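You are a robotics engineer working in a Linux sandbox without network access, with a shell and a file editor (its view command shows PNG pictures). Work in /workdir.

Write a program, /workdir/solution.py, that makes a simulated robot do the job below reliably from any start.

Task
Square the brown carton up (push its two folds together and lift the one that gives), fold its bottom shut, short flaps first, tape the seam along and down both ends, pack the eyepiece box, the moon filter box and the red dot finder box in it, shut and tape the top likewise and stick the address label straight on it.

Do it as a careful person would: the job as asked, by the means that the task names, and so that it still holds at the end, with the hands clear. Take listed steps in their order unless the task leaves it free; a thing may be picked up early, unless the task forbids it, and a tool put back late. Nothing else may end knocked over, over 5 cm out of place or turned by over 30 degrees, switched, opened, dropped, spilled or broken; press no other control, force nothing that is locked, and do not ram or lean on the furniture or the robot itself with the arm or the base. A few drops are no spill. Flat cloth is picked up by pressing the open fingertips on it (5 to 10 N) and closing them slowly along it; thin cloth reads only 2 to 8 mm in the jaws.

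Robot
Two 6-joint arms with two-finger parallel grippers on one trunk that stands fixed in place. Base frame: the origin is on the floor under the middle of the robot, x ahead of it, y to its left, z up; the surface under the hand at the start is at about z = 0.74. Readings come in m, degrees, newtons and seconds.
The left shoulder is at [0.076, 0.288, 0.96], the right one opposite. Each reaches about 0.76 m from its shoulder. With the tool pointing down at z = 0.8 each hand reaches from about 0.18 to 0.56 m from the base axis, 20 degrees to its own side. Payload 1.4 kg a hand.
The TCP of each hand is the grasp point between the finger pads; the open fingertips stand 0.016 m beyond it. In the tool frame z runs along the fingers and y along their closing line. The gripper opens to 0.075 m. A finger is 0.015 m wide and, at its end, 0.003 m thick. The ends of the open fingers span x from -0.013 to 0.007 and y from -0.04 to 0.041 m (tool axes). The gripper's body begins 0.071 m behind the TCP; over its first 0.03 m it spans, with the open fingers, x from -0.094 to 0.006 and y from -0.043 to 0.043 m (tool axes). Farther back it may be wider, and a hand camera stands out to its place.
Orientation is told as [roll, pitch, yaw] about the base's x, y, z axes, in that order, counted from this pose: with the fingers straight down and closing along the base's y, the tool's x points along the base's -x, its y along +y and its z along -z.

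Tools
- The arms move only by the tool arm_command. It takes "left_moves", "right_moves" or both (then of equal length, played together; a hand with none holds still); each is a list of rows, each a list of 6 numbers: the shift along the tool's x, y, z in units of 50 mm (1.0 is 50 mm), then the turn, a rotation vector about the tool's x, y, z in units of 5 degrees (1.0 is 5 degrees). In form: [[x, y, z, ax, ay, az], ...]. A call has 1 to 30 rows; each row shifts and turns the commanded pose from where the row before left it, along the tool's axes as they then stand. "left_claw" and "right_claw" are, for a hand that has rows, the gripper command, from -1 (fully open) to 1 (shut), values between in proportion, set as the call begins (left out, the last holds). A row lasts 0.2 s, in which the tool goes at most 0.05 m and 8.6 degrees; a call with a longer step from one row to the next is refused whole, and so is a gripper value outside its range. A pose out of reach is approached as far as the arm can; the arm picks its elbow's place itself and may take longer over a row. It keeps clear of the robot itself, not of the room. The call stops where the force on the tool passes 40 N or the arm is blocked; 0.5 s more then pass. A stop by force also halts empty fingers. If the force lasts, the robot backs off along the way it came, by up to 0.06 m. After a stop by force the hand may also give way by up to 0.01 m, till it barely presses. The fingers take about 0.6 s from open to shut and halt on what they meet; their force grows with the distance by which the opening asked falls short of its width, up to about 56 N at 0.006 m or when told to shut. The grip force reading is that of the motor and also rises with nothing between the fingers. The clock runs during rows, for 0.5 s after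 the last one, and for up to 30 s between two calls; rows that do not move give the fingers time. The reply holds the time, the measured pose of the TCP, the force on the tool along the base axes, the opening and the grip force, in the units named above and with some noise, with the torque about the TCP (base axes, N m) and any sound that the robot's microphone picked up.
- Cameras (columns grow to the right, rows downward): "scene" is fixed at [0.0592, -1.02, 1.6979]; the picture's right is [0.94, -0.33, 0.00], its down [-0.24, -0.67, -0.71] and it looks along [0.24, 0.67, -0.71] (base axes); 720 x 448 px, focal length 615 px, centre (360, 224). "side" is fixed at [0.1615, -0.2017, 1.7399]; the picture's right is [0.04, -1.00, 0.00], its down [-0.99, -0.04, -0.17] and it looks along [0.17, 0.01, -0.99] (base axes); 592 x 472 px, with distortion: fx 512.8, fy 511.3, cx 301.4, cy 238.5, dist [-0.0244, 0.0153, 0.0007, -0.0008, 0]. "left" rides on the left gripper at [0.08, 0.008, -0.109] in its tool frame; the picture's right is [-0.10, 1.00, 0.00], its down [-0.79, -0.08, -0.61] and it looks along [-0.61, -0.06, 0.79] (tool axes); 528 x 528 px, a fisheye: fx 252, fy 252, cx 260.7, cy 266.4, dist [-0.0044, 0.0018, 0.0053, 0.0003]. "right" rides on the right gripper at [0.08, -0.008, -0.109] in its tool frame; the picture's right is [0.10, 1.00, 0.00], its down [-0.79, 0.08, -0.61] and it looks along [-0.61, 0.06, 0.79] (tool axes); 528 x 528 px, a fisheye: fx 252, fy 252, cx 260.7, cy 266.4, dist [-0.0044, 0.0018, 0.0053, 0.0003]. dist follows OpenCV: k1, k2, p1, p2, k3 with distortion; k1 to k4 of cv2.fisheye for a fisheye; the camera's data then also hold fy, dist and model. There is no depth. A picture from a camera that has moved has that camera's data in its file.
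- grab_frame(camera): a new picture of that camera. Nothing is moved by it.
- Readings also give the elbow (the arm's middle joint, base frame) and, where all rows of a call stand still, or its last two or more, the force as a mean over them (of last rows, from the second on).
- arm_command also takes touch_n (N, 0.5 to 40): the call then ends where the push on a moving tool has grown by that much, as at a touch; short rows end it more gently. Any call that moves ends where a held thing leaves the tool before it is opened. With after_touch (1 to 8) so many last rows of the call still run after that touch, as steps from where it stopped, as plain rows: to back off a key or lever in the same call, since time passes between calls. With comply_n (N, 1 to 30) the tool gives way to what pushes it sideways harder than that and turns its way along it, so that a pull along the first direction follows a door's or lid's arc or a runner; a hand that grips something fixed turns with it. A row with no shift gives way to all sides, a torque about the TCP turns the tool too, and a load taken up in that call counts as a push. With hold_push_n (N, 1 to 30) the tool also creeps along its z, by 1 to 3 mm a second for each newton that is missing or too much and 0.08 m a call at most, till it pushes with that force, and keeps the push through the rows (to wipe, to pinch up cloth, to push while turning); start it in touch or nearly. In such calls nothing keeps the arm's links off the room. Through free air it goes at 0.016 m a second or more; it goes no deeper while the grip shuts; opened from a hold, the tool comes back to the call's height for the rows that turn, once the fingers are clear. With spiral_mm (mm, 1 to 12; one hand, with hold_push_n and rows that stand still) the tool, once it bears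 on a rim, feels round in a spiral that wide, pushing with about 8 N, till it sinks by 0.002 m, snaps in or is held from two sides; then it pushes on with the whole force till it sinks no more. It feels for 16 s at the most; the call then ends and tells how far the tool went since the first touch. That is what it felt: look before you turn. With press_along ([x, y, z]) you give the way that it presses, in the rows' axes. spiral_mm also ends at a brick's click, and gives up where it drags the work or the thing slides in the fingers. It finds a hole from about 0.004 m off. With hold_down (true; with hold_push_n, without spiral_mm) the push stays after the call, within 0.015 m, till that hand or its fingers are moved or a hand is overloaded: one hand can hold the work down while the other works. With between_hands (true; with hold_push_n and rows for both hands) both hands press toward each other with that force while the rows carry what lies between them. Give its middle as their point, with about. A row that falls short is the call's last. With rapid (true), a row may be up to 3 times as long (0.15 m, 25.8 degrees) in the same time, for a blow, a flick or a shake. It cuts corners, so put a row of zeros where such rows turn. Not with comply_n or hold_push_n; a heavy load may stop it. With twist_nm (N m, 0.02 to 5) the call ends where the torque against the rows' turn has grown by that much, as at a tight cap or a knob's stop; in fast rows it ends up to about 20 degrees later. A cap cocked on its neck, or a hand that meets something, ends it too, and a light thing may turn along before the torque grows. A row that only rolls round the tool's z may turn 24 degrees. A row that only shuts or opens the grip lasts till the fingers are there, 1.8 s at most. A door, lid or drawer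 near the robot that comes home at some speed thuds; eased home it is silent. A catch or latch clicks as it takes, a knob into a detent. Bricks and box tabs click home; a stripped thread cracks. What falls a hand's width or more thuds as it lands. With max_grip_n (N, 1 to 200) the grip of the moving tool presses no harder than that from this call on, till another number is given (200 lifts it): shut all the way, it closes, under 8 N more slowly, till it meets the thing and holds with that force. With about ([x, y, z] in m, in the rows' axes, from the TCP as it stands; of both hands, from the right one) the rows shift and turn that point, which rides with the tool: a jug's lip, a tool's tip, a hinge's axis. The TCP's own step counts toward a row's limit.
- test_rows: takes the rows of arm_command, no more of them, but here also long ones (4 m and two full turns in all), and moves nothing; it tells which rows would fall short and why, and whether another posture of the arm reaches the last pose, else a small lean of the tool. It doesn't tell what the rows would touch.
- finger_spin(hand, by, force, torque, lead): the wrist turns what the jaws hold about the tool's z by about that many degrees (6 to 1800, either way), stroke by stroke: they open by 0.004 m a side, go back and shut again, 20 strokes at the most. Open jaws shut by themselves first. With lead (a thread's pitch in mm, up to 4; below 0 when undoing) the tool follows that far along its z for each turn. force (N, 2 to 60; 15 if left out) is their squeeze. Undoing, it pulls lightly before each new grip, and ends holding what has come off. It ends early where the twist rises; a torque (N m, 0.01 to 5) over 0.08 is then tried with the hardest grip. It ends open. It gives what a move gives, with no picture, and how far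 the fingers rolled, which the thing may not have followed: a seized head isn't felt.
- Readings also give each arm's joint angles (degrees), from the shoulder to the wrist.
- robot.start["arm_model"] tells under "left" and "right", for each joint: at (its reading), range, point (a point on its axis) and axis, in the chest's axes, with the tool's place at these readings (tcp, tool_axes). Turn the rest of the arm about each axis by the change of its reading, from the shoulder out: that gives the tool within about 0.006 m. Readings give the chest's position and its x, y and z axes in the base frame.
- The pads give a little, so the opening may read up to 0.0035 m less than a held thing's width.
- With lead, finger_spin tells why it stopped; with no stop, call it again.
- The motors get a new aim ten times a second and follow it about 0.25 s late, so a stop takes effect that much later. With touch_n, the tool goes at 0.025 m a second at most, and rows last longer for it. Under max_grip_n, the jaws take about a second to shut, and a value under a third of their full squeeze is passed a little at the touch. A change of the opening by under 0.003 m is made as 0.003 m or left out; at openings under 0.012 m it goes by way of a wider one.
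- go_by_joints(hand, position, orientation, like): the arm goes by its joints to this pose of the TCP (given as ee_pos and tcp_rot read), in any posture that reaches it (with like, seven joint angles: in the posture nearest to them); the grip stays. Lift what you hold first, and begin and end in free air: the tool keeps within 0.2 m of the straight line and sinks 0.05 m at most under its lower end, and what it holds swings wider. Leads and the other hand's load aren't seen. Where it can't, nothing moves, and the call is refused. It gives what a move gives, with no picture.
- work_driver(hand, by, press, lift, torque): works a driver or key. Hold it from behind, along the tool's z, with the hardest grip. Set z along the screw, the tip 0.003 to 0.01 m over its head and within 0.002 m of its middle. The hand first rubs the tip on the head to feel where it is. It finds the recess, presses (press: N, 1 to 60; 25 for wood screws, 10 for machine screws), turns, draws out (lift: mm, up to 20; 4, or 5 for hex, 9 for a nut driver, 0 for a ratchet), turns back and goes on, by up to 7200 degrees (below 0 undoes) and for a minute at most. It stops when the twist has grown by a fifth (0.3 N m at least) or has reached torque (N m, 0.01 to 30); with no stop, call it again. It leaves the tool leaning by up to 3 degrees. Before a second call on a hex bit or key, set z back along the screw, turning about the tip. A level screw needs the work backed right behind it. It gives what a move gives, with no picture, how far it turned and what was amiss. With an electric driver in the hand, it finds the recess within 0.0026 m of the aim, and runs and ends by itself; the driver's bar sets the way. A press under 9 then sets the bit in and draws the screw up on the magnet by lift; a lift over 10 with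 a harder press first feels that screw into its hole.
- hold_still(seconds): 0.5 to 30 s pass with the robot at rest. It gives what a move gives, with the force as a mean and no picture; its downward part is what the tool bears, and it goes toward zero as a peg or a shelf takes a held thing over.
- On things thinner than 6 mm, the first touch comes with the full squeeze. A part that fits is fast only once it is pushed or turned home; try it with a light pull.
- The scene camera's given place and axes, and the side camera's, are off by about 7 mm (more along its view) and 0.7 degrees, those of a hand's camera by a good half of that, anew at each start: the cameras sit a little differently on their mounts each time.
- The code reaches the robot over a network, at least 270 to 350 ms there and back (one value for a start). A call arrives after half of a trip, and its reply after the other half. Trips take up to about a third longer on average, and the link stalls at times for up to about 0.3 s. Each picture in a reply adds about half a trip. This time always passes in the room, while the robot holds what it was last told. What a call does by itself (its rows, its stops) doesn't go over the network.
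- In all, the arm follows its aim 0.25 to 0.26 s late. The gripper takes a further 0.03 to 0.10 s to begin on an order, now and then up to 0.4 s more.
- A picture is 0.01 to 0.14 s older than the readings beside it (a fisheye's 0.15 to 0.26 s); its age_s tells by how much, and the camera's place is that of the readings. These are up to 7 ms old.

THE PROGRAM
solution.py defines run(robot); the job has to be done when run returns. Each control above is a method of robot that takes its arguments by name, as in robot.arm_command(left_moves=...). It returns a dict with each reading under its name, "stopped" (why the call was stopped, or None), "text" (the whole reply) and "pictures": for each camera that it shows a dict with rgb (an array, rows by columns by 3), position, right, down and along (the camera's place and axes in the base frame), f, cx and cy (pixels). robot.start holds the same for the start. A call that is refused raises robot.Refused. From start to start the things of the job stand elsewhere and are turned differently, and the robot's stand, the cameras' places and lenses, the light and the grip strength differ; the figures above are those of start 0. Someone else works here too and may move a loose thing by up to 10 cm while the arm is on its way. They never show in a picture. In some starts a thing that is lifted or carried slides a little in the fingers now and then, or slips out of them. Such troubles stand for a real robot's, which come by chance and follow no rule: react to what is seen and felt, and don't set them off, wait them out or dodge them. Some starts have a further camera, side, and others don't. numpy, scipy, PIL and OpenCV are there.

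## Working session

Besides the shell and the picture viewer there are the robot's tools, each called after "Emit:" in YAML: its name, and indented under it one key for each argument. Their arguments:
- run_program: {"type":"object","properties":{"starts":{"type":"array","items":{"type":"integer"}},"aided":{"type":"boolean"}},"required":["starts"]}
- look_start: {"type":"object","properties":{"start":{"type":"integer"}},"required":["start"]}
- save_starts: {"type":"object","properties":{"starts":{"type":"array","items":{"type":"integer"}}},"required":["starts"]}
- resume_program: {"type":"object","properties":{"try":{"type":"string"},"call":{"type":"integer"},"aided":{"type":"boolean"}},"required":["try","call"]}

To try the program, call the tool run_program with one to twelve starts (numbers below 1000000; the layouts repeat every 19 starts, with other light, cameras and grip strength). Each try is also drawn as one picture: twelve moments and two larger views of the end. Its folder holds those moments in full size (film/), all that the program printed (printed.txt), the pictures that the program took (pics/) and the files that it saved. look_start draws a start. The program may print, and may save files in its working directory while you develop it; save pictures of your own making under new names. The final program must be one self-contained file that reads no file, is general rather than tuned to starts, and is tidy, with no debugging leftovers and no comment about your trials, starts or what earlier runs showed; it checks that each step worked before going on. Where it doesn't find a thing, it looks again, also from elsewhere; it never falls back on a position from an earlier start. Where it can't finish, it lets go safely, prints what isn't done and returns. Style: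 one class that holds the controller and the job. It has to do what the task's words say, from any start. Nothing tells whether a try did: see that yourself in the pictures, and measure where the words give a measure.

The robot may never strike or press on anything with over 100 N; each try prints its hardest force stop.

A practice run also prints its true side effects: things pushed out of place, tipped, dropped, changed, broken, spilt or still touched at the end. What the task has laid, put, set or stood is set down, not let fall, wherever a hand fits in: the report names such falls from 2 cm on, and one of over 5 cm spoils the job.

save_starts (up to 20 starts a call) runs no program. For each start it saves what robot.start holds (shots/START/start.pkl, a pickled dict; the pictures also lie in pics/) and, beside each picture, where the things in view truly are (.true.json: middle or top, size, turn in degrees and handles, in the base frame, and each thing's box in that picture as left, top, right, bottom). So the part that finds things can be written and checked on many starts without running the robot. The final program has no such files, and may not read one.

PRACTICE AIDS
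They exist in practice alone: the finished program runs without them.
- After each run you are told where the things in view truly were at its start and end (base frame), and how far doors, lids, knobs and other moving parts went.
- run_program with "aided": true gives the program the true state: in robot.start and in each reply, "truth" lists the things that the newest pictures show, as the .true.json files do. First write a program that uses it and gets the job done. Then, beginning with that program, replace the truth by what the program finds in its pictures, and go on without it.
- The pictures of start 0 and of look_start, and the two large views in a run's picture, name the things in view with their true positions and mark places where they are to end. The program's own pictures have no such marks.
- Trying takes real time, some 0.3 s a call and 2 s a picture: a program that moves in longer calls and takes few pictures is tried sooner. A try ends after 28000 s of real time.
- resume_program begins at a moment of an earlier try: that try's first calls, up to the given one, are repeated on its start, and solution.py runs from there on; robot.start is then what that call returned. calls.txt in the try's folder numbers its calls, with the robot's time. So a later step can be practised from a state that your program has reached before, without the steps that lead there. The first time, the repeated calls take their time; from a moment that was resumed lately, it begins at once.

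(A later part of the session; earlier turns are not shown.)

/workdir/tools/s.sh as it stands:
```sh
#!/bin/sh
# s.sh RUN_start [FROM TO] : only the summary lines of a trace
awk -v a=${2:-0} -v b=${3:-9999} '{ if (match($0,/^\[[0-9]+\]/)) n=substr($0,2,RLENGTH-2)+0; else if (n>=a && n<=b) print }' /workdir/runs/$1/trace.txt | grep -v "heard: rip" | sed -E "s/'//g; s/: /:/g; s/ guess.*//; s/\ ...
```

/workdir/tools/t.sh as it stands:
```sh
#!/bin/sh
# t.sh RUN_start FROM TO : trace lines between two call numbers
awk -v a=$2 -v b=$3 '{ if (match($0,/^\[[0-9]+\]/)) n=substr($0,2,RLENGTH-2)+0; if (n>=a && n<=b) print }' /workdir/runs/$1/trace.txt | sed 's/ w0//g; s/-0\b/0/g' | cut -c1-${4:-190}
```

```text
truly, at the start (base frame, m): brown carton middle [0.39, -0.17, 0.742], turned -90.0 degrees; eyepiece box middle [0.384, 0.072, 0.771], turned 167.0 degrees; brown carton inside top [0.345, -0.17, 0.818], turned -90.0 degrees; moon filter box middle [0.316, 0.088, 0.761], turned 167.0 degrees; red dot finder box middle [0.248, 0.104, 0.769], turned 167.0 degrees; address label middle [0.514, 0.11, 0.815], turned -90.0 degrees; goods board middle [0.316, 0.088, 0.744], turned 167.0 degrees; brown carton back bottom flap middle [0.301, -0.32, 0.751], turned to 0.0 degrees (shut 90.0, open 0.0); brown carton front bottom flap middle [0.301, -0.17, 0.742], turned to 0.0 degrees (shut 90.0, open 0.0); brown carton left bottom flap middle [0.305, -0.14, 0.748], turned to 0.0 degrees (shut 90.0, open 0.0); brown carton back wall middle [0.39, -0.32, 0.751], turned to 178.0 degrees (shut 90.0, open 0.0); brown carton left wall middle [0.39, -0.14, 0.748], turned to 2.0 degrees (shut 90.0, open 0.0); brown carton right bottom flap middle [0.305, -0.35, 0.744], turned to -0.0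 degrees (shut 90.0, open 0.0); brown carton right wall middle [0.39, -0.35, 0.744], turned to 2.0 degrees (shut 90.0, open 0.0); brown carton back top flap middle [0.479, -0.32, 0.751], turned to 0.0 degrees (shut 90.0, open 0.0); brown carton front top flap middle [0.479, -0.17, 0.742], turned to 0.0 degrees (shut 90.0, open 0.0)
truly, at the end (base frame, m): brown carton middle [0.419, -0.113, 0.792], turned -54.0 degrees; brown carton inside top [0.357, -0.158, 0.748], turned -54.0 degrees; moon filter box middle [0.421, -0.177, 0.76], turned 127.0 degrees; red dot finder box middle [0.367, -0.148, 0.807], turned -53.0 degrees; address label middle [0.373, -0.149, 0.845], turned -146.0 degrees; brown carton right top flap middle [0.398, -0.217, 0.839], turned to 90.0 degrees (shut 90.0, open 0.0); brown carton back top flap middle [0.329, -0.185, 0.843], turned to 90.0 degrees (shut 90.0, open 0.0); red tape gun middle [0.405, -0.492, 0.769], turned -1.0 degrees; brown carton right wall middle [0.421, -0.247, 0.792], turned to 87.4 degrees (shut 90.0, open 0.0); brown carton back wall middle [0.298, -0.208, 0.792], turned to 92.6 degrees (shut 90.0, open 0.0); brown carton front top flap middle [0.388, -0.135, 0.843], turned to 90.3 degrees (shut 90.0, open 0.0); goods board middle [0.316, 0.088, 0.744], turned 167.0 degrees; brown carton left top flap middle [0.32, -0.103, 0.836], turned to 94.5 degrees (shut 90.0, open 0.0); brown carton back bottom flap middle [0.329, -0.185, 0.742], turned to 90.0 degrees (shut 90.0, open 0.0); label feeder middle [0.54, 0.11, 0.777], turned -90.0 degrees; brown carton front bottom flap middle [0.388, -0.135, 0.742], turned to 90.0 degrees (shut 90.0, open 0.0)
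truly, parts that move: brown carton back bottom flap turns from 90 (shut) to 0 (open) degrees: 0 at the start, -10 to 90.3 on the way, 90 at the end; brown carton front bottom flap turns from 90 (shut) to 0 (open) degrees: 0 at the start, -1.2 to 90.4 on the way, 90 at the end; brown carton left bottom flap turns from 90 (shut) to 0 (open) degrees: 0 at the start, 0 to 151.3 on the way, 89.7 at the end; brown carton back wall turns from 90 (shut) to 0 (open) degrees: 178 at the start, 45 to 178 on the way, 92.6 at the end; brown carton left wall turns from 90 (shut) to 0 (open) degrees: 2 at the start, 2 to 135 on the way, 87.4 at the end; brown carton right bottom flap turns from 90 (shut) to 0 (open) degrees: -0 at the start, -0 to 144.4 on the way, 89.7 at the end; brown carton right wall turns from 90 (shut) to 0 (open) degrees: 2 at the start, 2 to 135 on the way, 87.4 at the end; brown carton back top flap turns from 90 (shut) to 0 (open) degrees: 0 at the start, -1.7 to 90.4 on the way, 90 at the end
Trying to fold the long bottom flaps: a flap sprang back.
   at 160
Trying to tape the top: the gun has turned in the fingers.
   at 549
  label sc0.91 skew -1.5 at 1,-19,53 true skew -2.0 z845,846
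stage 17 calls 689 cpu 178 wall 1738

start 141: the program ran to its end; ended at 951 s after 473 calls; force stops 0; side effects: none; picture: runs/078_start141/film.png
truly, at the start (base frame, m): brown carton middle [0.44, -0.17, 0.742], turned -90.0 degrees; eyepiece box middle [0.428, 0.209, 0.771], turned 180.0 degrees; brown carton inside top [0.395, -0.17, 0.818], turned -90.0 degrees; moon filter box middle [0.358, 0.209, 0.761], turned 180.0 degrees; red dot finder box middle [0.288, 0.209, 0.769], turned -180.0 degrees; address label middle [0.564, 0.11, 0.815], turned -90.0 degrees; goods board middle [0.358, 0.209, 0.744], turned 180.0 degrees; brown carton left bottom flap middle [0.355, -0.14, 0.748], turned to 0.0 degrees (shut 90.0, open 0.0); brown carton front bottom flap middle [0.351, -0.17, 0.742], turned to 0.0 degrees (shut 90.0, open 0.0); label feeder middle [0.59, 0.11, 0.777], turned -90.0 degrees; brown carton left wall middle [0.44, -0.14, 0.748], turned to 2.0 degrees (shut 90.0, open 0.0); brown carton back bottom flap middle [0.351, -0.32, 0.751], turned to 0.0 degrees (shut 90.0, open 0.0); brown carton right bottom flap middle [0.355, -0.35, 0.744], turned to -0.0 degrees (shut 90.0, open 0.0); brown carton left top flap middle [0.525, -0.14, 0.748], turned to 0.0 degrees (shut 90.0, open 0.0); brown carton back wall middle [0.44, -0.32, 0.751], turned to 178.0 degrees (shut 90.0, open 0.0); brown carton front top flap middle [0.529, -0.17, 0.742], turned to 0.0 degrees (shut 90.0, open 0.0)
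truly, at the end (base frame, m): brown carton middle [0.302, -0.084, 0.866], turned -51.0 degrees; eyepiece box middle [0.428, 0.209, 0.771], turned 180.0 degrees; brown carton inside top [0.362, -0.036, 0.911], turned -51.0 degrees; moon filter box middle [0.358, 0.209, 0.761], turned 180.0 degrees; red dot finder box middle [0.288, 0.209, 0.769], turned -180.0 degrees; address label middle [0.564, 0.11, 0.815], turned -90.0 degrees; brown carton right bottom flap middle [0.453, -0.151, 0.924], turned to -73.6 degrees (shut 90.0, open 0.0); brown carton right wall middle [0.431, -0.121, 0.866], turned to 87.4 degrees (shut 90.0, open 0.0); brown carton right top flap middle [0.431, -0.121, 0.781], turned to -0.7 degrees (shut 90.0, open 0.0); brown carton back wall middle [0.426, 0.008, 0.866], turned to 92.6 degrees (shut 90.0, open 0.0); brown carton back bottom flap middle [0.402, -0.012, 0.94], turned to 52.7 degrees (shut 90.0, open 0.0); brown carton back top flap middle [0.426, 0.008, 0.778], turned to -0.5 degrees (shut 90.0, open 0.0); red tape gun middle [0.559, -0.371, 0.789], turned 110.0 degrees; carton leaflet middle [0.749, -0.19, 0.873], turned -88.0 degrees; label feeder middle [0.59, 0.11, 0.777], turned -90.0 degrees; brown carton front bottom flap middle [0.326, -0.065, 0.94], turned to 53.4 degrees (shut 90.0, open 0.0)
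truly, parts that move: brown carton left bottom flap turns from 90 (shut) to 0 (open) degrees: 0 at the start, 0 to 164 on the way, 98.9 at the end; brown carton front bottom flap turns from 90 (shut) to 0 (open) degrees: 0 at the start, -54.1 to 91.3 on the way, 53.4 at the end; brown carton left wall turns from 90 (shut) to 0 (open) degrees: 2 at the start, 2 to 135 on the way, 87.4 at the end; brown carton back bottom flap turns from 90 (shut) to 0 (open) degrees: 0 at the start, -13.9 to 91.7 on the way, 52.7 at the end; brown carton right bottom flap turns from 90 (shut) to 0 (open) degrees: -0 at the start, -87.1 to 6.5 on the way, -73.6 at the end; brown carton left top flap turns from 90 (shut) to 0 (open) degrees: 0 at the start, 0 to 1.8 on the way, 0.8 at the end; brown carton back wall turns from 90 (shut) to 0 (open) degrees: 178 at the start, 45 to 178 on the way, 92.6 at the end; brown carton front top flap turns from 90 (shut) to 0 (open) degrees: 0 at the start, -1.7 to 18.4 on the way, 6.2 at the end
Trying to fold the short bottom flaps: a flap sprang back.
   at 75
Trying to fold the short bottom flaps: the hands were stopped on their way.
   at 84
Trying to tape the bottom: the gun's roller caught on an edge.
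   at 252
Trying to tape the bottom: the gun's roller caught on an edge.
   at 304
Trying to tape the bottom: the gun's roller caught on an edge.
   at 358
Trying to tape the bottom: a hand did not get to its place.
   at 380
Trying to tape the bottom: the gun slipped out of the fingers.
   at 429
Trying to tape the bottom: the gun was lost from sight.
   at 452
Trying to tape the bottom: the gun was lost from sight.
   at 472
UNFINISHED 5 tape the bottom
stage 4 calls 473 cpu 152 wall 1215

start 142: the program ran to its end; ended at 1084 s after 564 calls; force stops 0; side effects: none; picture: runs/078_start142/film.png
truly, at the start (base frame, m): brown carton middle [0.384, -0.15, 0.742], turned -79.0 degrees; eyepiece box middle [0.359, 0.24, 0.771], turned -53.0 degrees; brown carton inside top [0.34, -0.158, 0.818], turned -79.0 degrees; moon filter box middle [0.401, 0.184, 0.761], turned -53.0 degrees; red dot finder box middle [0.443, 0.129, 0.769], turned -53.0 degrees; address label middle [0.596, 0.121, 0.815], turned -103.0 degrees; brown carton left bottom flap middle [0.295, -0.136, 0.748], turned to 0.0 degrees (shut 90.0, open 0.0); goods board middle [0.401, 0.184, 0.744], turned -53.0 degrees; brown carton front bottom flap middle [0.297, -0.166, 0.742], turned to 0.0 degrees (shut 90.0, open 0.0); brown carton left wall middle [0.379, -0.12, 0.748], turned to 2.0 degrees (shut 90.0, open 0.0); brown carton left top flap middle [0.462, -0.104, 0.748], turned to 0.0 degrees (shut 90.0, open 0.0); brown carton front top flap middle [0.472, -0.133, 0.742], turned to 0.0 degrees (shut 90.0, open 0.0); brown carton back bottom flap middle [0.325, -0.313, 0.751], turned to 0.0 degrees (shut 90.0, open 0.0); brown carton back wall middle [0.412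, -0.297, 0.751], turned to 178.0 degrees (shut 90.0, open 0.0); brown carton back top flap middle [0.499, -0.281, 0.751], turned to 0.0 degrees (shut 90.0, open 0.0); label feeder middle [0.621, 0.115, 0.777], turned -103.0 degrees
truly, at the end (base frame, m): brown carton middle [0.455, -0.028, 0.792], turned -40.0 degrees; eyepiece box middle [0.394, -0.098, 0.765], turned -41.0 degrees; moon filter box middle [0.426, -0.155, 0.76], turned -40.0 degrees; red dot finder box middle [0.402, -0.097, 0.807], turned -40.0 degrees; address label middle [0.389, -0.101, 0.845], turned -131.0 degrees; red tape gun middle [0.44, -0.476, 0.769], turned -3.0 degrees; goods board middle [0.401, 0.184, 0.744], turned -53.0 degrees; brown carton back top flap middle [0.386, -0.121, 0.843], turned to 90.2 degrees (shut 90.0, open 0.0); brown carton back wall middle [0.362, -0.151, 0.792], turned to 92.6 degrees (shut 90.0, open 0.0); brown carton left top flap middle [0.356, -0.044, 0.839], turned to 89.9 degrees (shut 90.0, open 0.0); brown carton left wall middle [0.326, -0.021, 0.792], turned to 87.4 degrees (shut 90.0, open 0.0); brown carton right wall middle [0.491, -0.157, 0.792], turned to 87.4 degrees (shut 90.0, open 0.0); brown carton front top flap middle [0.43, -0.057, 0.843], turned to 90.2 degrees (shut 90.0, open 0.0); brown carton back bottom flap middle [0.386, -0.121, 0.742], turned to 90.0 degrees (shut 90.0, open 0.0); label feeder middle [0.621, 0.115, 0.777], turned -103.0 degrees; brown carton left bottom flap middle [0.356, -0.044, 0.745], turned to 89.7 degrees (shut 90.0, open 0.0)
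truly, parts that move: brown carton left bottom flap turns from 90 (shut) to 0 (open) degrees: 0 at the start, -0.1 to 150 on the way, 89.7 at the end; brown carton front bottom flap turns from 90 (shut) to 0 (open) degrees: 0 at the start, -2.5 to 90.3 on the way, 90 at the end; brown carton left wall turns from 90 (shut) to 0 (open) degrees: 2 at the start, 2 to 135 on the way, 87.4 at the end; brown carton left top flap turns from 90 (shut) to 0 (open) degrees: 0 at the start, 0 to 148.9 on the way, 89.9 at the end; brown carton front top flap turns from 90 (shut) to 0 (open) degrees: 0 at the start, -3 to 90.3 on the way, 90.2 at the end; brown carton back bottom flap turns from 90 (shut) to 0 (open) degrees: 0 at the start, -9.6 to 90.3 on the way, 90 at the end; brown carton back wall turns from 90 (shut) to 0 (open) degrees: 178 at the start, 45 to 178 on the way, 92.6 at the end; brown carton back top flap turns from 90 (shut) to 0 (open) degrees: 0 at the start, -0.8 to 90.3 on the way, 90.2 at the end
  label sc0.76 skew -1.4 at 7,20,53 true skew -1.0 z845,845
stage 17 calls 564 cpu 144 wall 1425

start 143: the program ran to its end; ended at 500 s after 261 calls; force stops 0; side effects: none; picture: runs/078_start143/film.png
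truly, at the start (base frame, m): eyepiece box middle [0.35, 0.173, 0.771], turned -86.0 degrees; brown carton inside top [0.445, -0.143, 0.818], turned -97.0 degrees; moon filter box middle [0.355, 0.103, 0.761], turned -86.0 degrees; red dot finder box middle [0.36, 0.033, 0.769], turned -86.0 degrees; address label middle [0.564, 0.11, 0.815], turned -90.0 degrees; goods board middle [0.355, 0.103, 0.744], turned -86.0 degrees; brown carton front bottom flap middle [0.401, -0.138, 0.742], turned to 0.0 degrees (shut 90.0, open 0.0); brown carton left bottom flap middle [0.409, -0.108, 0.748], turned to 0.0 degrees (shut 90.0, open 0.0); brown carton back bottom flap middle [0.383, -0.286, 0.751], turned to 0.0 degrees (shut 90.0, open 0.0); brown carton right bottom flap middle [0.383, -0.317, 0.744], turned to -0.0 degrees (shut 90.0, open 0.0); brown carton left wall middle [0.493, -0.119, 0.748], turned to 2.0 degrees (shut 90.0, open 0.0); brown carton back wall middle [0.471, -0.298, 0.751], turned to 178.0 degrees (shut 90.0, open 0.0); label feeder middle [0.59, 0.11, 0.777], turned -90.0 degrees; brown carton right wall middle [0.467, -0.328, 0.744], turned to 2.0 degrees (shut 90.0, open 0.0); brown carton left top flap middle [0.578, -0.13, 0.748], turned to 0.0 degrees (shut 90.0, open 0.0); brown carton front top flap middle [0.578, -0.16, 0.742], turned to 0.0 degrees (shut 90.0, open 0.0)
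truly, at the end (base frame, m): brown carton middle [0.31, -0.173, 0.866], turned -45.0 degrees; eyepiece box middle [0.35, 0.173, 0.771], turned -86.0 degrees; brown carton inside top [0.364, -0.118, 0.911], turned -45.0 degrees; moon filter box middle [0.355, 0.103, 0.761], turned -86.0 degrees; red dot finder box middle [0.36, 0.033, 0.769], turned -86.0 degrees; address label middle [0.564, 0.11, 0.815], turned -90.0 degrees; red tape gun middle [0.651, -0.4, 0.79], turned 87.0 degrees; brown carton right wall middle [0.442, -0.195, 0.866], turned to 87.9 degrees (shut 90.0, open 0.0); brown carton right bottom flap middle [0.416, -0.168, 0.914], turned to 88.6 degrees (shut 90.0, open 0.0); carton leaflet middle [0.754, -0.188, 0.873], turned -87.0 degrees; brown carton right top flap middle [0.442, -0.195, 0.782], turned to 0.1 degrees (shut 90.0, open 0.0); brown carton front bottom flap middle [0.331, -0.152, 0.942], turned to 50.1 degrees (shut 90.0, open 0.0); brown carton back bottom flap middle [0.401, -0.088, 0.942], turned to 49.8 degrees (shut 90.0, open 0.0); brown carton back wall middle [0.422, -0.067, 0.866], turned to 92.1 degrees (shut 90.0, open 0.0); yellow plug middle [0.727, -0.616, 0.747], turned -90.0 degrees; yellow lead middle [0.613, -0.648, 0.743]
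truly, parts that move: brown carton front bottom flap turns from 90 (shut) to 0 (open) degrees: 0 at the start, -3.6 to 90.3 on the way, 50.1 at the end; brown carton left bottom flap turns from 90 (shut) to 0 (open) degrees: 0 at the start, 0 to 155.9 on the way, 93.6 at the end; brown carton back bottom flap turns from 90 (shut) to 0 (open) degrees: 0 at the start, -10 to 90.3 on the way, 49.8 at the end; brown carton right bottom flap turns from 90 (shut) to 0 (open) degrees: -0 at the start, -0 to 144.5 on the way, 88.6 at the end; brown carton left wall turns from 90 (shut) to 0 (open) degrees: 2 at the start, 2 to 135 on the way, 87.9 at the end; brown carton back wall turns from 90 (shut) to 0 (open) degrees: 178 at the start, 45 to 178 on the way, 92.1 at the end; brown carton right wall turns from 90 (shut) to 0 (open) degrees: 2 at the start, 2 to 135 on the way, 87.9 at the end; brown carton left top flap turns from 90 (shut) to 0 (open) degrees: 0 at the start, 0 to 0.2 on the way, 0.2 at the end
Trying to tape the bottom: the gun slipped out of the fingers.
   at 186
Trying to tape the bottom: the gun was lost from sight.
   at 205
Trying to tape the bottom: no free way was found for the hands.
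   at 206
Trying to tape the bottom: the gun was lost from sight.
   at 226
Trying to tape the bottom: no free way was found for the hands.
   at 227
Trying to tape the bottom: there is no place where the hands can get at the work.
   at 248
UNFIN no look 256 face
Trying to tape the bottom: there is no place where the hands can get at the work.
   at 260
UNFINISHED 5 tape the bottom
stage 4 calls 261 cpu 114 wall 756
```

```bash
cd /workdir; sort -k2 -n /tmp/mem.log | head -2; sed -i "s/s.__dict__.pop('located',0); gc.collect()/gc.collect()/" dev/devjob.py; grep -n "located" dev/devjob.py | cut -c1-200; tools/s.sh 078_start141 40 260 150 | grep -v "^ let go"; tools/t.sh 078_start141 61 86 210
```

```text
20:42:17 1437 7.12
20:41:17 1493 6.62
90:        if not s.fake: pickle.dump({k:({a:b for a,b in v.items() if a!='pictures'} if k=='reading' else v) for k,v in s.__dict__.items() if k not in('robot','located')},open(f'state{s.n}.pkl','wb')
114:        finally: s.cmp(f'stayed {r is not None}',name,f' aim {mm((s.located[0].centre-s.things[name].centre)[:2])} y{s.located[0].yaw-s.things[name].yaw:.0f}')
121:            s.note(f"  stowed {s.n} {name[:3]} sc{s.located[1]*100:.0f} seen {mm(s.packed[-1][:2]) if s.packed else ''} true {mm(((vec(*t['centre'])-c)@A)[:2])} z{(t['centre'][2]-TABLE)*1000:.0f} 
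124:        s.note(f'  {what} {s.n} {name[:4]} sc{s.located[1]*100:.0f} at {mm(t.centre)} y{t.yaw:.0f}'+(f' err {mm(t.centre-T["centre"])} y{wrapped(t.yaw-T["yaw"],180):.1f}' if T else '')+more)
135:        def locate(*a,**k): r=loc(*a,**k); s.located=r; return r
152:            t=s.T['address label'] if 'address label' in s.T else None; l,sc=s.located
 track 45 sc54 at 368,-223,818 y-92 err -1,-3,-0 y0.6 W86/88 fl 0,0,0,0 {}
== 45 1 t=142 
 45 stand_ l3.8/t42a-0c-0 r0.6/t27a130c-122
 track 59 sc62,24 at 405,-118,866 y132 err -1,-3,0 y0.2 W86/87 fl 0,2,1,1 {}
== 59 2 t=192 
 59 bend l0.9/t36a82c24 r1.0/t54a-101c-131
 track 75 sc53 at 410,-122,866 y133 err -1,-1,0 y0.0 W88/87 fl 2,22,-0,1 {lB:56}
 track 80 sc55 at 410,-121,866 y133 err -1,-1,0 y-0.0 W88/87 fl 2,19,-1,2 {lB:56}
 80 bend l0.7/t36a113c85 r0.5/t27a170c-91
 > right hand out of reach, approached as far as the arm can:row 6 (row 6:the arm would meet the other arm; short by 0.009 m and 5.0 degrees)
 > right hand out of reach, approached as far as the arm can:row 1 (row 1:the arm would meet the other arm; short by 0.012 m and 6.0 degrees)
 > left hand out of reach, approached as far as the arm can:row 1 (row 1:the arm would meet the other arm; short by 0.01 m and 1.0 degrees)
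 > right hand out of reach, approached as far as the arm can:row 1 (row 1:the arm would meet the other arm; short by 0.012 m and 6.0 degrees)
 > right hand out of reach, approached as far as the arm can:row 1 (row 1:the arm would meet the other arm; short by 0.018 m and 0.0 degrees)
 > right hand out of reach, approached as far as the arm can:row 1 (row 1:the arm would meet the other arm; short by 0.018 m and 0.0 degrees)
 > left hand out of reach, approached as far as the arm can:row 1 (row 1:the arm would meet the other arm; short by 0.019 m and 0.0 degrees)
 > left hand out of reach, approached as far as the arm can:row 1 (row 1:the arm would meet the other arm; short by 0.022 m and 0.0 degrees)
 > right hand out of reach, approached as far as the arm can:row 1 (row 1:the arm would meet the other arm; short by 0.021 m and 0.0 degrees)
 > right hand out of reach, approached as far as the arm can:row 1 (row 1:the arm would meet the other arm; short by 0.02 m and 0.0 degrees)
 > right hand out of reach, approached as far as the arm can:row 1 (row 1:the arm would meet the other arm; short by 0.023 m and 0.0 degrees)
 > right hand out of reach, approached as far as the arm can:row 1 (row 1:the arm would meet the other arm; short by 0.023 m and 0.0 degrees)
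 track 99 sc57 at 410,-121,866 y132 err -1,-0,0 y-0.5 W88/87 fl 2,19,-1,3 {lB:56}
 99 bend l0.2/t36a145c151 r1.2/t54a-124c-61
 track 111 sc61 at 428,-107,866 y130 err -3,0,0 y1.0 W85/86 fl -1,16,-26,3 {lB:56, fB:-27}
 111 bend l1.2/t27a170c-132 r1.5/t36a-121c-171
 track 126 sc60 at 404,-79,866 y129 err -2,-2,0 y0.6 W85/86 fl 0,60,-26,-1 {lB:56, fB:-27}
 126 bend r8.7/t45a-116c151 l0.0/t45a77c-144
 track 140 sc34,49 at 410,-22,866 y150 err -19,10,0 y1.3 W89/72 fl 0,58,-24,43 {lB:44, fB:-24}
 140 bend l2.2/t36a-168c-129 r1.3/t36a-90c-72
 > the right forearm leant on something, up to 6 N
 track 158 sc57 at 401,-13,866 y153 err -1,2,0 y1.3 W87/87 fl -2,87,-25,89 {lB:112, fB:-21}
== 158 3 t=368 
 158 bend l0.6/t36a113c171 r2.9/t63a-111c-25
 track 175 sc62 at 401,-15,866 y151 err -2,-2,0 y1.4 W87/87 fl 51,88,-21,91 {lB:101, fB:-21, bB:51}
 175 bend r2.4/t36a-153c-35 l0.1/t36a98c-179
 track 192 sc60 at 409,-15,866 y151 err -2,-3,0 y1.1 W90/91 fl 51,88,49,90 {lB:100, fB:50, bB:51}
== 192 4 t=422 
 find 199 gun sc55 at 463,-488,769 y1 err 3,2,0 y0.6
 199 park l2.2/t27a-130c-119
 200 take r1.3/t0a-180c180
 stayed True 205 gun sc70 at 463,-488,769 y1 err 3,2,0 y0.6 aim 10,3 y0
 209 put rinf/t0a158c-180
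 find 220 gun sc54 at 424,-471,769 y76 err 6,2,0 y1.7
 220 park l0.1/t18a-150c-119
 221 take r2.4/t10a-180c-0
 stayed True 226 gun sc59 at 424,-471,769 y76 err 6,2,0 y1.7 aim 11,9 y-1
 232 lay_ta r1.2/t10a179c-0 l0.6/t30a151c151
 lineup 239 sc58,57 seen 4,12,-5 turn -2,-0,1 true 6,14,-7
 239 lay_ta l0.6/t30a151c151
 253 put rinf/t10a179c-0
 > heard:snap
[61] 202 travel |l 326,-34,1023 e1,0,-3 F2,-2,1 w30 |r 485,-230,963 e-1,0,5 F2,0,0 
[62] 204 close_ |l 327,-35,995 e1,0,-2 F1,-1,1 w30 |r 482,-227,935 e1,-3,6 F-2,0,0 
[63] 206 bend |l 343,-55,995 e-12,14,-7 F-5,4,0 w30 |r 469,-213,932 e13,-16,-9 F4,-5,-2 C=343,-160,866,-48,90 rB=2 lB=15 W=84
[63]   est 17 eff 0.0 bias 0,0,0
[64] 207 bend |l 352,-68,989 e-13,14,-1 F-5,6,2 w30 |r 472,-211,935 e11,-17,-5 F1,-3,-3 C=345,-160,866,-47,90 lB=31
[64]   est 32 eff 0.7 bias 1,2,0
[65] 208 bend |l 359,-77,981 e-8,9,9 F-5,5,3 w30 |r 476,-213,936 e5,-8,-1 F2,-1,-1 C=348,-162,866,-47,90 lB=44 fB=-3
[65]   est 44 eff -1.0 bias 1,3,-1
[66] 210 bend |l 365,-85,971 e-4,5,16 F-2,5,3 w30 |r 478,-215,936 e1,-3,-1 F0,0,-1 C=350,-164,866,-47,90 lB=55
[66]   est 55 eff -1.0 bias 1,3,-1
[67] 211 bend |l 369,-90,963 e-2,5,22 F-2,2,5 w30 |r 479,-217,936 e3,-1,-1 F1,0,0 C=352,-167,866,-47,90 lB=65 W=86
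[67]   est 64 eff 0.7 bias 1,3,-2
[68] 212 bend |l 373,-93,951 e3,0,26 F-1,2,5 w30 |r 479,-219,934 e5,-1,-3 F3,0,0 C=353,-169,866,-47,90 lB=78
[68]   est 76 eff 0.1 bias 2,3,-1
[69] 214 bend |l 373,-95,929 e8,-5,24 F0,1,4 w30 |r 479,-220,934 e4,0,-3 F3,0,0 lB=102
[69]   est 101 eff 0.4 bias 3,4,-1
[71] 217 bend |l 360,-78,1007 e0,1,1 F-2,2,-1 w30 |r 487,-233,956 e-2,0,1 F-3,1,0 lB=56
[72] 221 travel |l 321,-23,1067 e1,0,-2 F1,-1,0 w30 |r 314,-165,1085 e2,1,2 F1,0,1 
  track 75 sc53 at 410,-122,866 y133 err -1,-1,0 y0.0 W88/87 fl 2,22,0,1 {'lB': 56} guess 5,-4,0 y1
  let go at 75
[76] 225 let_go |l 316,-14,1118 e-1,0,1 F-1,1,-2 w30 |r 308,-172,1136 e-1,-1,-2 F-2,1,-2 
[77] 227 travel |l 325,-29,1066 e-1,0,4 F0,0,0 w30 |r 319,-167,1085 e0,0,0 F0,2,2 
  track 80 sc55 at 410,-121,866 y133 err -1,-1,0 y0.0 W88/87 fl 2,19,-1,2 {'lB': 56} guess 0,1,0 y0
  80 bend l0.7/t36a113c85 r0.5/t27a170c-91
[81] 233 travel |l 448,-82,1022 e-3,1,2 F1,-1,0 |r 319,-167,1084 e-1,-1,-1 F0,0,2 
[82] 235 travel |l 448,-82,1022 e-3,1,2 F-1,1,-1 |r 356,-158,1027 e-5,-8,7 F-1,-1,-2 
     > right hand out of reach, approached as far as the arm can: row 6 (row 6: the arm would meet the other arm; short by 0.009 m and 5.0 degrees)
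[83] 236 travel |l 446,-81,1023 e-2,0,5 F-3,3,-3 |r 356,-158,1027 e-5,-8,6 F0,0,0 
     > right hand out of reach, approached as far as the arm can: row 1 (row 1: the arm would meet the other arm; short by 0.012 m and 6.0 degrees)
[84] 237 travel |l 447,-81,1023 e-3,0,10 F-1,1,-2 |r 356,-158,1027 e-5,-8,7 F-1,-2,0 
     > left hand out of reach, approached as far as the arm can: row 1 (row 1: the arm would meet the other arm; short by 0.01 m and 1.0 degrees)
     > right hand out of reach, approached as far as the arm can: row 1 (row 1: the arm would meet the other arm; short by 0.012 m and 6.0 degrees)
  let go at 84
[85] 238 let_go |l 447,-81,1023 e0,0,0 F-2,2,-1 |r 356,-158,1027 e8,-2,-53 F-1,-1,-2 
     > right hand out of reach, approached as far as the arm can: row 1 (row 1: the arm would meet the other arm; short by 0.018 m and 0.0 degrees)
[86] 239 let_go |l 447,-81,1023 e0,0,0 F-3,1,-1 |r 356,-158,1027 e8,-2,-53 F-1,-1,0 
     > right hand out of reach, approached as far as the arm can: row 1 (row 1: the arm would meet the other arm; short by 0.018 m and 0.0 degrees)
```

```bash
cd /workdir && ls src && wc -l src/*.py && cat tools/s.sh tools/t.sh && tools/s.sh 078_start141 | head -120
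```

```text
a_geometry.py
b_things.py
c_vision.py
d_planning.py
e_strokes.py
f_control.py
g_job.py
   203 src/a_geometry.py
   144 src/b_things.py
   381 src/c_vision.py
   218 src/d_planning.py
   346 src/e_strokes.py
   355 src/f_control.py
   776 src/g_job.py
  2423 total
#!/bin/sh
# s.sh RUN_start [FROM TO] : only the summary lines of a trace
awk -v a=${2:-0} -v b=${3:-9999} '{ if (match($0,/^\[[0-9]+\]/)) n=substr($0,2,RLENGTH-2)+0; else if (n>=a && n<=b) print }' /workdir/runs/$1/trace.txt | grep -v "heard: rip" | sed -E "s/'//g; s/: /:/g; s/ guess.*//; s/\{.*(lB|fB|bB|rB|lT|fT|bT|rT).*\}/&/; s/cpu.*//; s/  +/ /g" | cut -c1-${4:-130}
#!/bin/sh
# t.sh RUN_start FROM TO : trace lines between two call numbers
awk -v a=$2 -v b=$3 '{ if (match($0,/^\[[0-9]+\]/)) n=substr($0,2,RLENGTH-2)+0; if (n>=a && n<=b) print }' /workdir/runs/$1/trace.txt | sed 's/ w0//g; s/-0\b/0/g' | cut -c1-${4:-190}
 survey eye -7,1 y1 gun 7,4 y2 fee -5,3 y1 car 0,2 sign 644,-185
== 16 0 t=16 
 16 drag l1.0/t18a120c30 r0.3/t9a-90c-90
 track 23 sc59 at 377,-200,746 y-95 err -5,-2,-0 y1.1 W2/2 fl 0,0,0,0 {}
 23 push_f l7.5/t30a78c175 r3.5/t6a-95c175
 track 35 sc49,49 at 365,-250,809 y-93 err -1,-1,1 y1.0 W60/58 fl 0,0,0,0 {}
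 35 overbe l0.3/t54a90c180 r2.7/t0a-180c-105
 track 45 sc54 at 368,-223,818 y-92 err -1,-3,-0 y0.6 W86/88 fl 0,0,0,0 {}
== 45 1 t=142 
 45 stand_ l3.8/t42a-0c-0 r0.6/t27a130c-122
 track 59 sc62,24 at 405,-118,866 y132 err -1,-3,0 y0.2 W86/87 fl 0,2,1,1 {}
== 59 2 t=192 
 59 bend l0.9/t36a82c24 r1.0/t54a-101c-131
 track 75 sc53 at 410,-122,866 y133 err -1,-1,0 y0.0 W88/87 fl 2,22,-0,1 {lB:56}
 let go at 75
 track 80 sc55 at 410,-121,866 y133 err -1,-1,0 y-0.0 W88/87 fl 2,19,-1,2 {lB:56}
 80 bend l0.7/t36a113c85 r0.5/t27a170c-91
 > right hand out of reach, approached as far as the arm can:row 6 (row 6:the arm would meet the other arm; short by 0.009 m and 5
 > right hand out of reach, approached as far as the arm can:row 1 (row 1:the arm would meet the other arm; short by 0.012 m and 6
 > left hand out of reach, approached as far as the arm can:row 1 (row 1:the arm would meet the other arm; short by 0.01 m and 1.0
 > right hand out of reach, approached as far as the arm can:row 1 (row 1:the arm would meet the other arm; short by 0.012 m and 6
 let go at 84
 > right hand out of reach, approached as far as the arm can:row 1 (row 1:the arm would meet the other arm; short by 0.018 m and 0
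 > right hand out of reach, approached as far as the arm can:row 1 (row 1:the arm would meet the other arm; short by 0.018 m and 0
 > left hand out of reach, approached as far as the arm can:row 1 (row 1:the arm would meet the other arm; short by 0.019 m and 0.
 > left hand out of reach, approached as far as the arm can:row 1 (row 1:the arm would meet the other arm; short by 0.022 m and 0.
 > right hand out of reach, approached as far as the arm can:row 1 (row 1:the arm would meet the other arm; short by 0.021 m and 0
 > right hand out of reach, approached as far as the arm can:row 1 (row 1:the arm would meet the other arm; short by 0.02 m and 0.
 > right hand out of reach, approached as far as the arm can:row 1 (row 1:the arm would meet the other arm; short by 0.023 m and 0
 > right hand out of reach, approached as far as the arm can:row 1 (row 1:the arm would meet the other arm; short by 0.023 m and 0
 track 99 sc57 at 410,-121,866 y132 err -1,-0,0 y-0.5 W88/87 fl 2,19,-1,3 {lB:56}
 99 bend l0.2/t36a145c151 r1.2/t54a-124c-61
 track 111 sc61 at 428,-107,866 y130 err -3,0,0 y1.0 W85/86 fl -1,16,-26,3 {lB:56, fB:-27}
 111 bend l1.2/t27a170c-132 r1.5/t36a-121c-171
 track 126 sc60 at 404,-79,866 y129 err -2,-2,0 y0.6 W85/86 fl 0,60,-26,-1 {lB:56, fB:-27}
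 126 bend r8.7/t45a-116c151 l0.0/t45a77c-144
 track 140 sc34,49 at 410,-22,866 y150 err -19,10,0 y1.3 W89/72 fl 0,58,-24,43 {lB:44, fB:-24}
 140 bend l2.2/t36a-168c-129 r1.3/t36a-90c-72
 > the right forearm leant on something, up to 6 N
 track 158 sc57 at 401,-13,866 y153 err -1,2,0 y1.3 W87/87 fl -2,87,-25,89 {lB:112, fB:-21}
== 158 3 t=368 
 158 bend l0.6/t36a113c171 r2.9/t63a-111c-25
 track 175 sc62 at 401,-15,866 y151 err -2,-2,0 y1.4 W87/87 fl 51,88,-21,91 {lB:101, fB:-21, bB:51}
 175 bend r2.4/t36a-153c-35 l0.1/t36a98c-179
 track 192 sc60 at 409,-15,866 y151 err -2,-3,0 y1.1 W90/91 fl 51,88,49,90 {lB:100, fB:50, bB:51}
== 192 4 t=422 
 find 199 gun sc55 at 463,-488,769 y1 err 3,2,0 y0.6
 199 park l2.2/t27a-130c-119
 200 take r1.3/t0a-180c180
 stayed True 205 gun sc70 at 463,-488,769 y1 err 3,2,0 y0.6 aim 10,3 y0
 209 put rinf/t0a158c-180
 find 220 gun sc54 at 424,-471,769 y76 err 6,2,0 y1.7
 220 park l0.1/t18a-150c-119
 221 take r2.4/t10a-180c-0
 stayed True 226 gun sc59 at 424,-471,769 y76 err 6,2,0 y1.7 aim 11,9 y-1
 232 lay_ta r1.2/t10a179c-0 l0.6/t30a151c151
 lineup 239 sc58,57 seen 4,12,-5 turn -2,-0,1 true 6,14,-7
 239 lay_ta l0.6/t30a151c151
 let go at 252
 253 put rinf/t10a179c-0
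 > heard:snap
 track 265 sc55 at 401,-7,866 y153 err -1,-4,0 y1.3 W88/88 fl 89,90,89,90 {lB:100, fB:54, bB:53}
 track 269 sc59 at 401,-7,866 y153 err -1,-4,0 y1.3 W87/88 fl 81,90,51,90 {lB:100, fB:54, bB:53}
 taped 12,6,5,14,18,23,2,0,0,0
 find 272 gun sc62 at 417,-472,769 y77 err 4,1,0 y2.9
 272 park l0.4/t18a-150c-150
 273 take r2.3/t10a-180c-0
 stayed True 279 gun sc59 at 417,-472,769 y77 err 4,1,0 y2.9 aim 12,10 y-1
 285 lay_ta r1.2/t10a179c-0 l4.9/t12a153c153
 lineup 290 sc55,57 seen 7,10,-2 turn -2,0,0 true 7,13,-2
 290 lay_ta l4.9/t12a153c153
 let go at 304
 305 put rinf/t10a179c-0
 > heard:snap
 track 317 sc52 at 387,-1,866 y153 err -4,-3,0 y1.1 W88/88 fl 89,90,90,90 {lB:99, fB:54, bB:53}
 track 321 sc56 at 388,-1,866 y153 err -3,-3,0 y1.0 W88/88 fl 90,90,50,91 {lB:99, fB:54, bB:53}
 taped 8,6,2,10,25,19,34,0,0,0
 find 324 gun sc58 at 409,-479,769 y77 err 6,1,0 y0.6
 324 park l0.4/t27a-150c-150
 325 take r2.3/t10a-180c-0
 stayed True 329 gun sc58 at 409,-479,769 y77 err 6,1,0 y0.6 aim 8,2 y-0
 333 lay_ta r1.3/t10a178c0 l6.3/t48a153c153
 lineup 340 sc53,57 seen 8,15,-3 turn -1,1,-1 true 8,15,-8
 340 lay_ta l6.3/t48a153c153
 let go at 358
 359 put rinf/t10a178c0
 > heard:snap
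 track 371 sc55 at 352,12,866 y153 err -3,-4,0 y0.5 W88/87 fl 89,90,89,90 {lB:99, fB:54, bB:53}
 track 375 sc56 at 351,12,866 y153 err -4,-4,0 y0.3 W88/87 fl 90,90,50,90 {lB:99, fB:54, bB:53}
 taped 5,4,7,12,8,2,0,1,1,1
 shift from 351,12,866 y153
 swing to 400,-120,866 y133
 375 swing l2.0/t36a145c47 r2.1/t54a-79c-135
 let go at 380
 track 385 sc32,51 at 428,-43,866 y160 err 0,-4,0 y1.1 W87/88 fl 90,90,90,90 {lB:99, fB:54, bB:53}
 track 390 sc54 at 424,-43,866 y160 err -3,-3,0 y1.0 W86/88 fl 67,91,51,90 {lB:99, fB:54, bB:53}
 taped 8,5,4,1,14,9,6,0,0,0
 shift from 424,-43,866 y160
 swing to 400,-120,866 y133
 390 swing l0.6/t54a169c95 r5.2/t72a-90c170
 track 406 sc46,46 at 398,-117,866 y130 err 2,-1,0 y1.2 W85/87 fl 90,90,90,90 {lB:99, fB:54, bB:53, rB:-73, fT:6, bT:-4}
 find 409 gun sc49 at 411,-471,769 y77 err 17,9,0 y1.6
 409 park l0.6/t27a-130c93
 410 take r0.6/t10a-180c-0
 stayed True 415 gun sc48 at 411,-471,769 y77 err 17,9,0 y1.6 aim -2,-5 y-0
 419 lay_ta r1.3/t9a179c-0 l6.6/t36a130c130
 lineup 426 sc35,60 seen -19,29,2 turn -2,-2,-1 true -26,26,2
 426 lay_ta l6.6/t36a130c130
 > heard:thud
 > stopped in row 1 (right hand):the held thing left the tool; the commanded pose is now the measured one
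 let go at 429
 track 437 sc52 at 377,-87,866 y134 err -2,-3,0 y0.8 W87/87 fl 90,90,87,90 {lB:99, fB:54, bB:53, rB:-60, fT:6}
 track 441 sc58 at 376,-89,866 y134 err -2,-5,0 y1.2 W87/87 fl 52,90,50,91 {lB:99, fB:54, bB:53, rB:-60, fT:6}
 taped 0,6,5,0,0,3,2,1,2,0
 find 452 gun sc18 at 567,-264,769 y77 err 8,107,-20 y-33.4
 let go at 452
 track 457 sc53 at 370,-52,866 y130 err -1,-2,0 y0.8 W87/87 fl 90,90,90,90 {lB:99, fB:53, bB:53, rB:-74, fT:6}
 track 461 sc58 at 369,-52,866 y130 err -2,-1,0 y0.6 W87/87 fl 52,91,51,90 {lB:99, fB:53, bB:53, rB:-74, fT:6}
 taped 2,3,3,1,4,4,11,1,1,3
 find 472 gun sc18 at 567,-264,769 y77 err 8,107,-20 y-33.4
```

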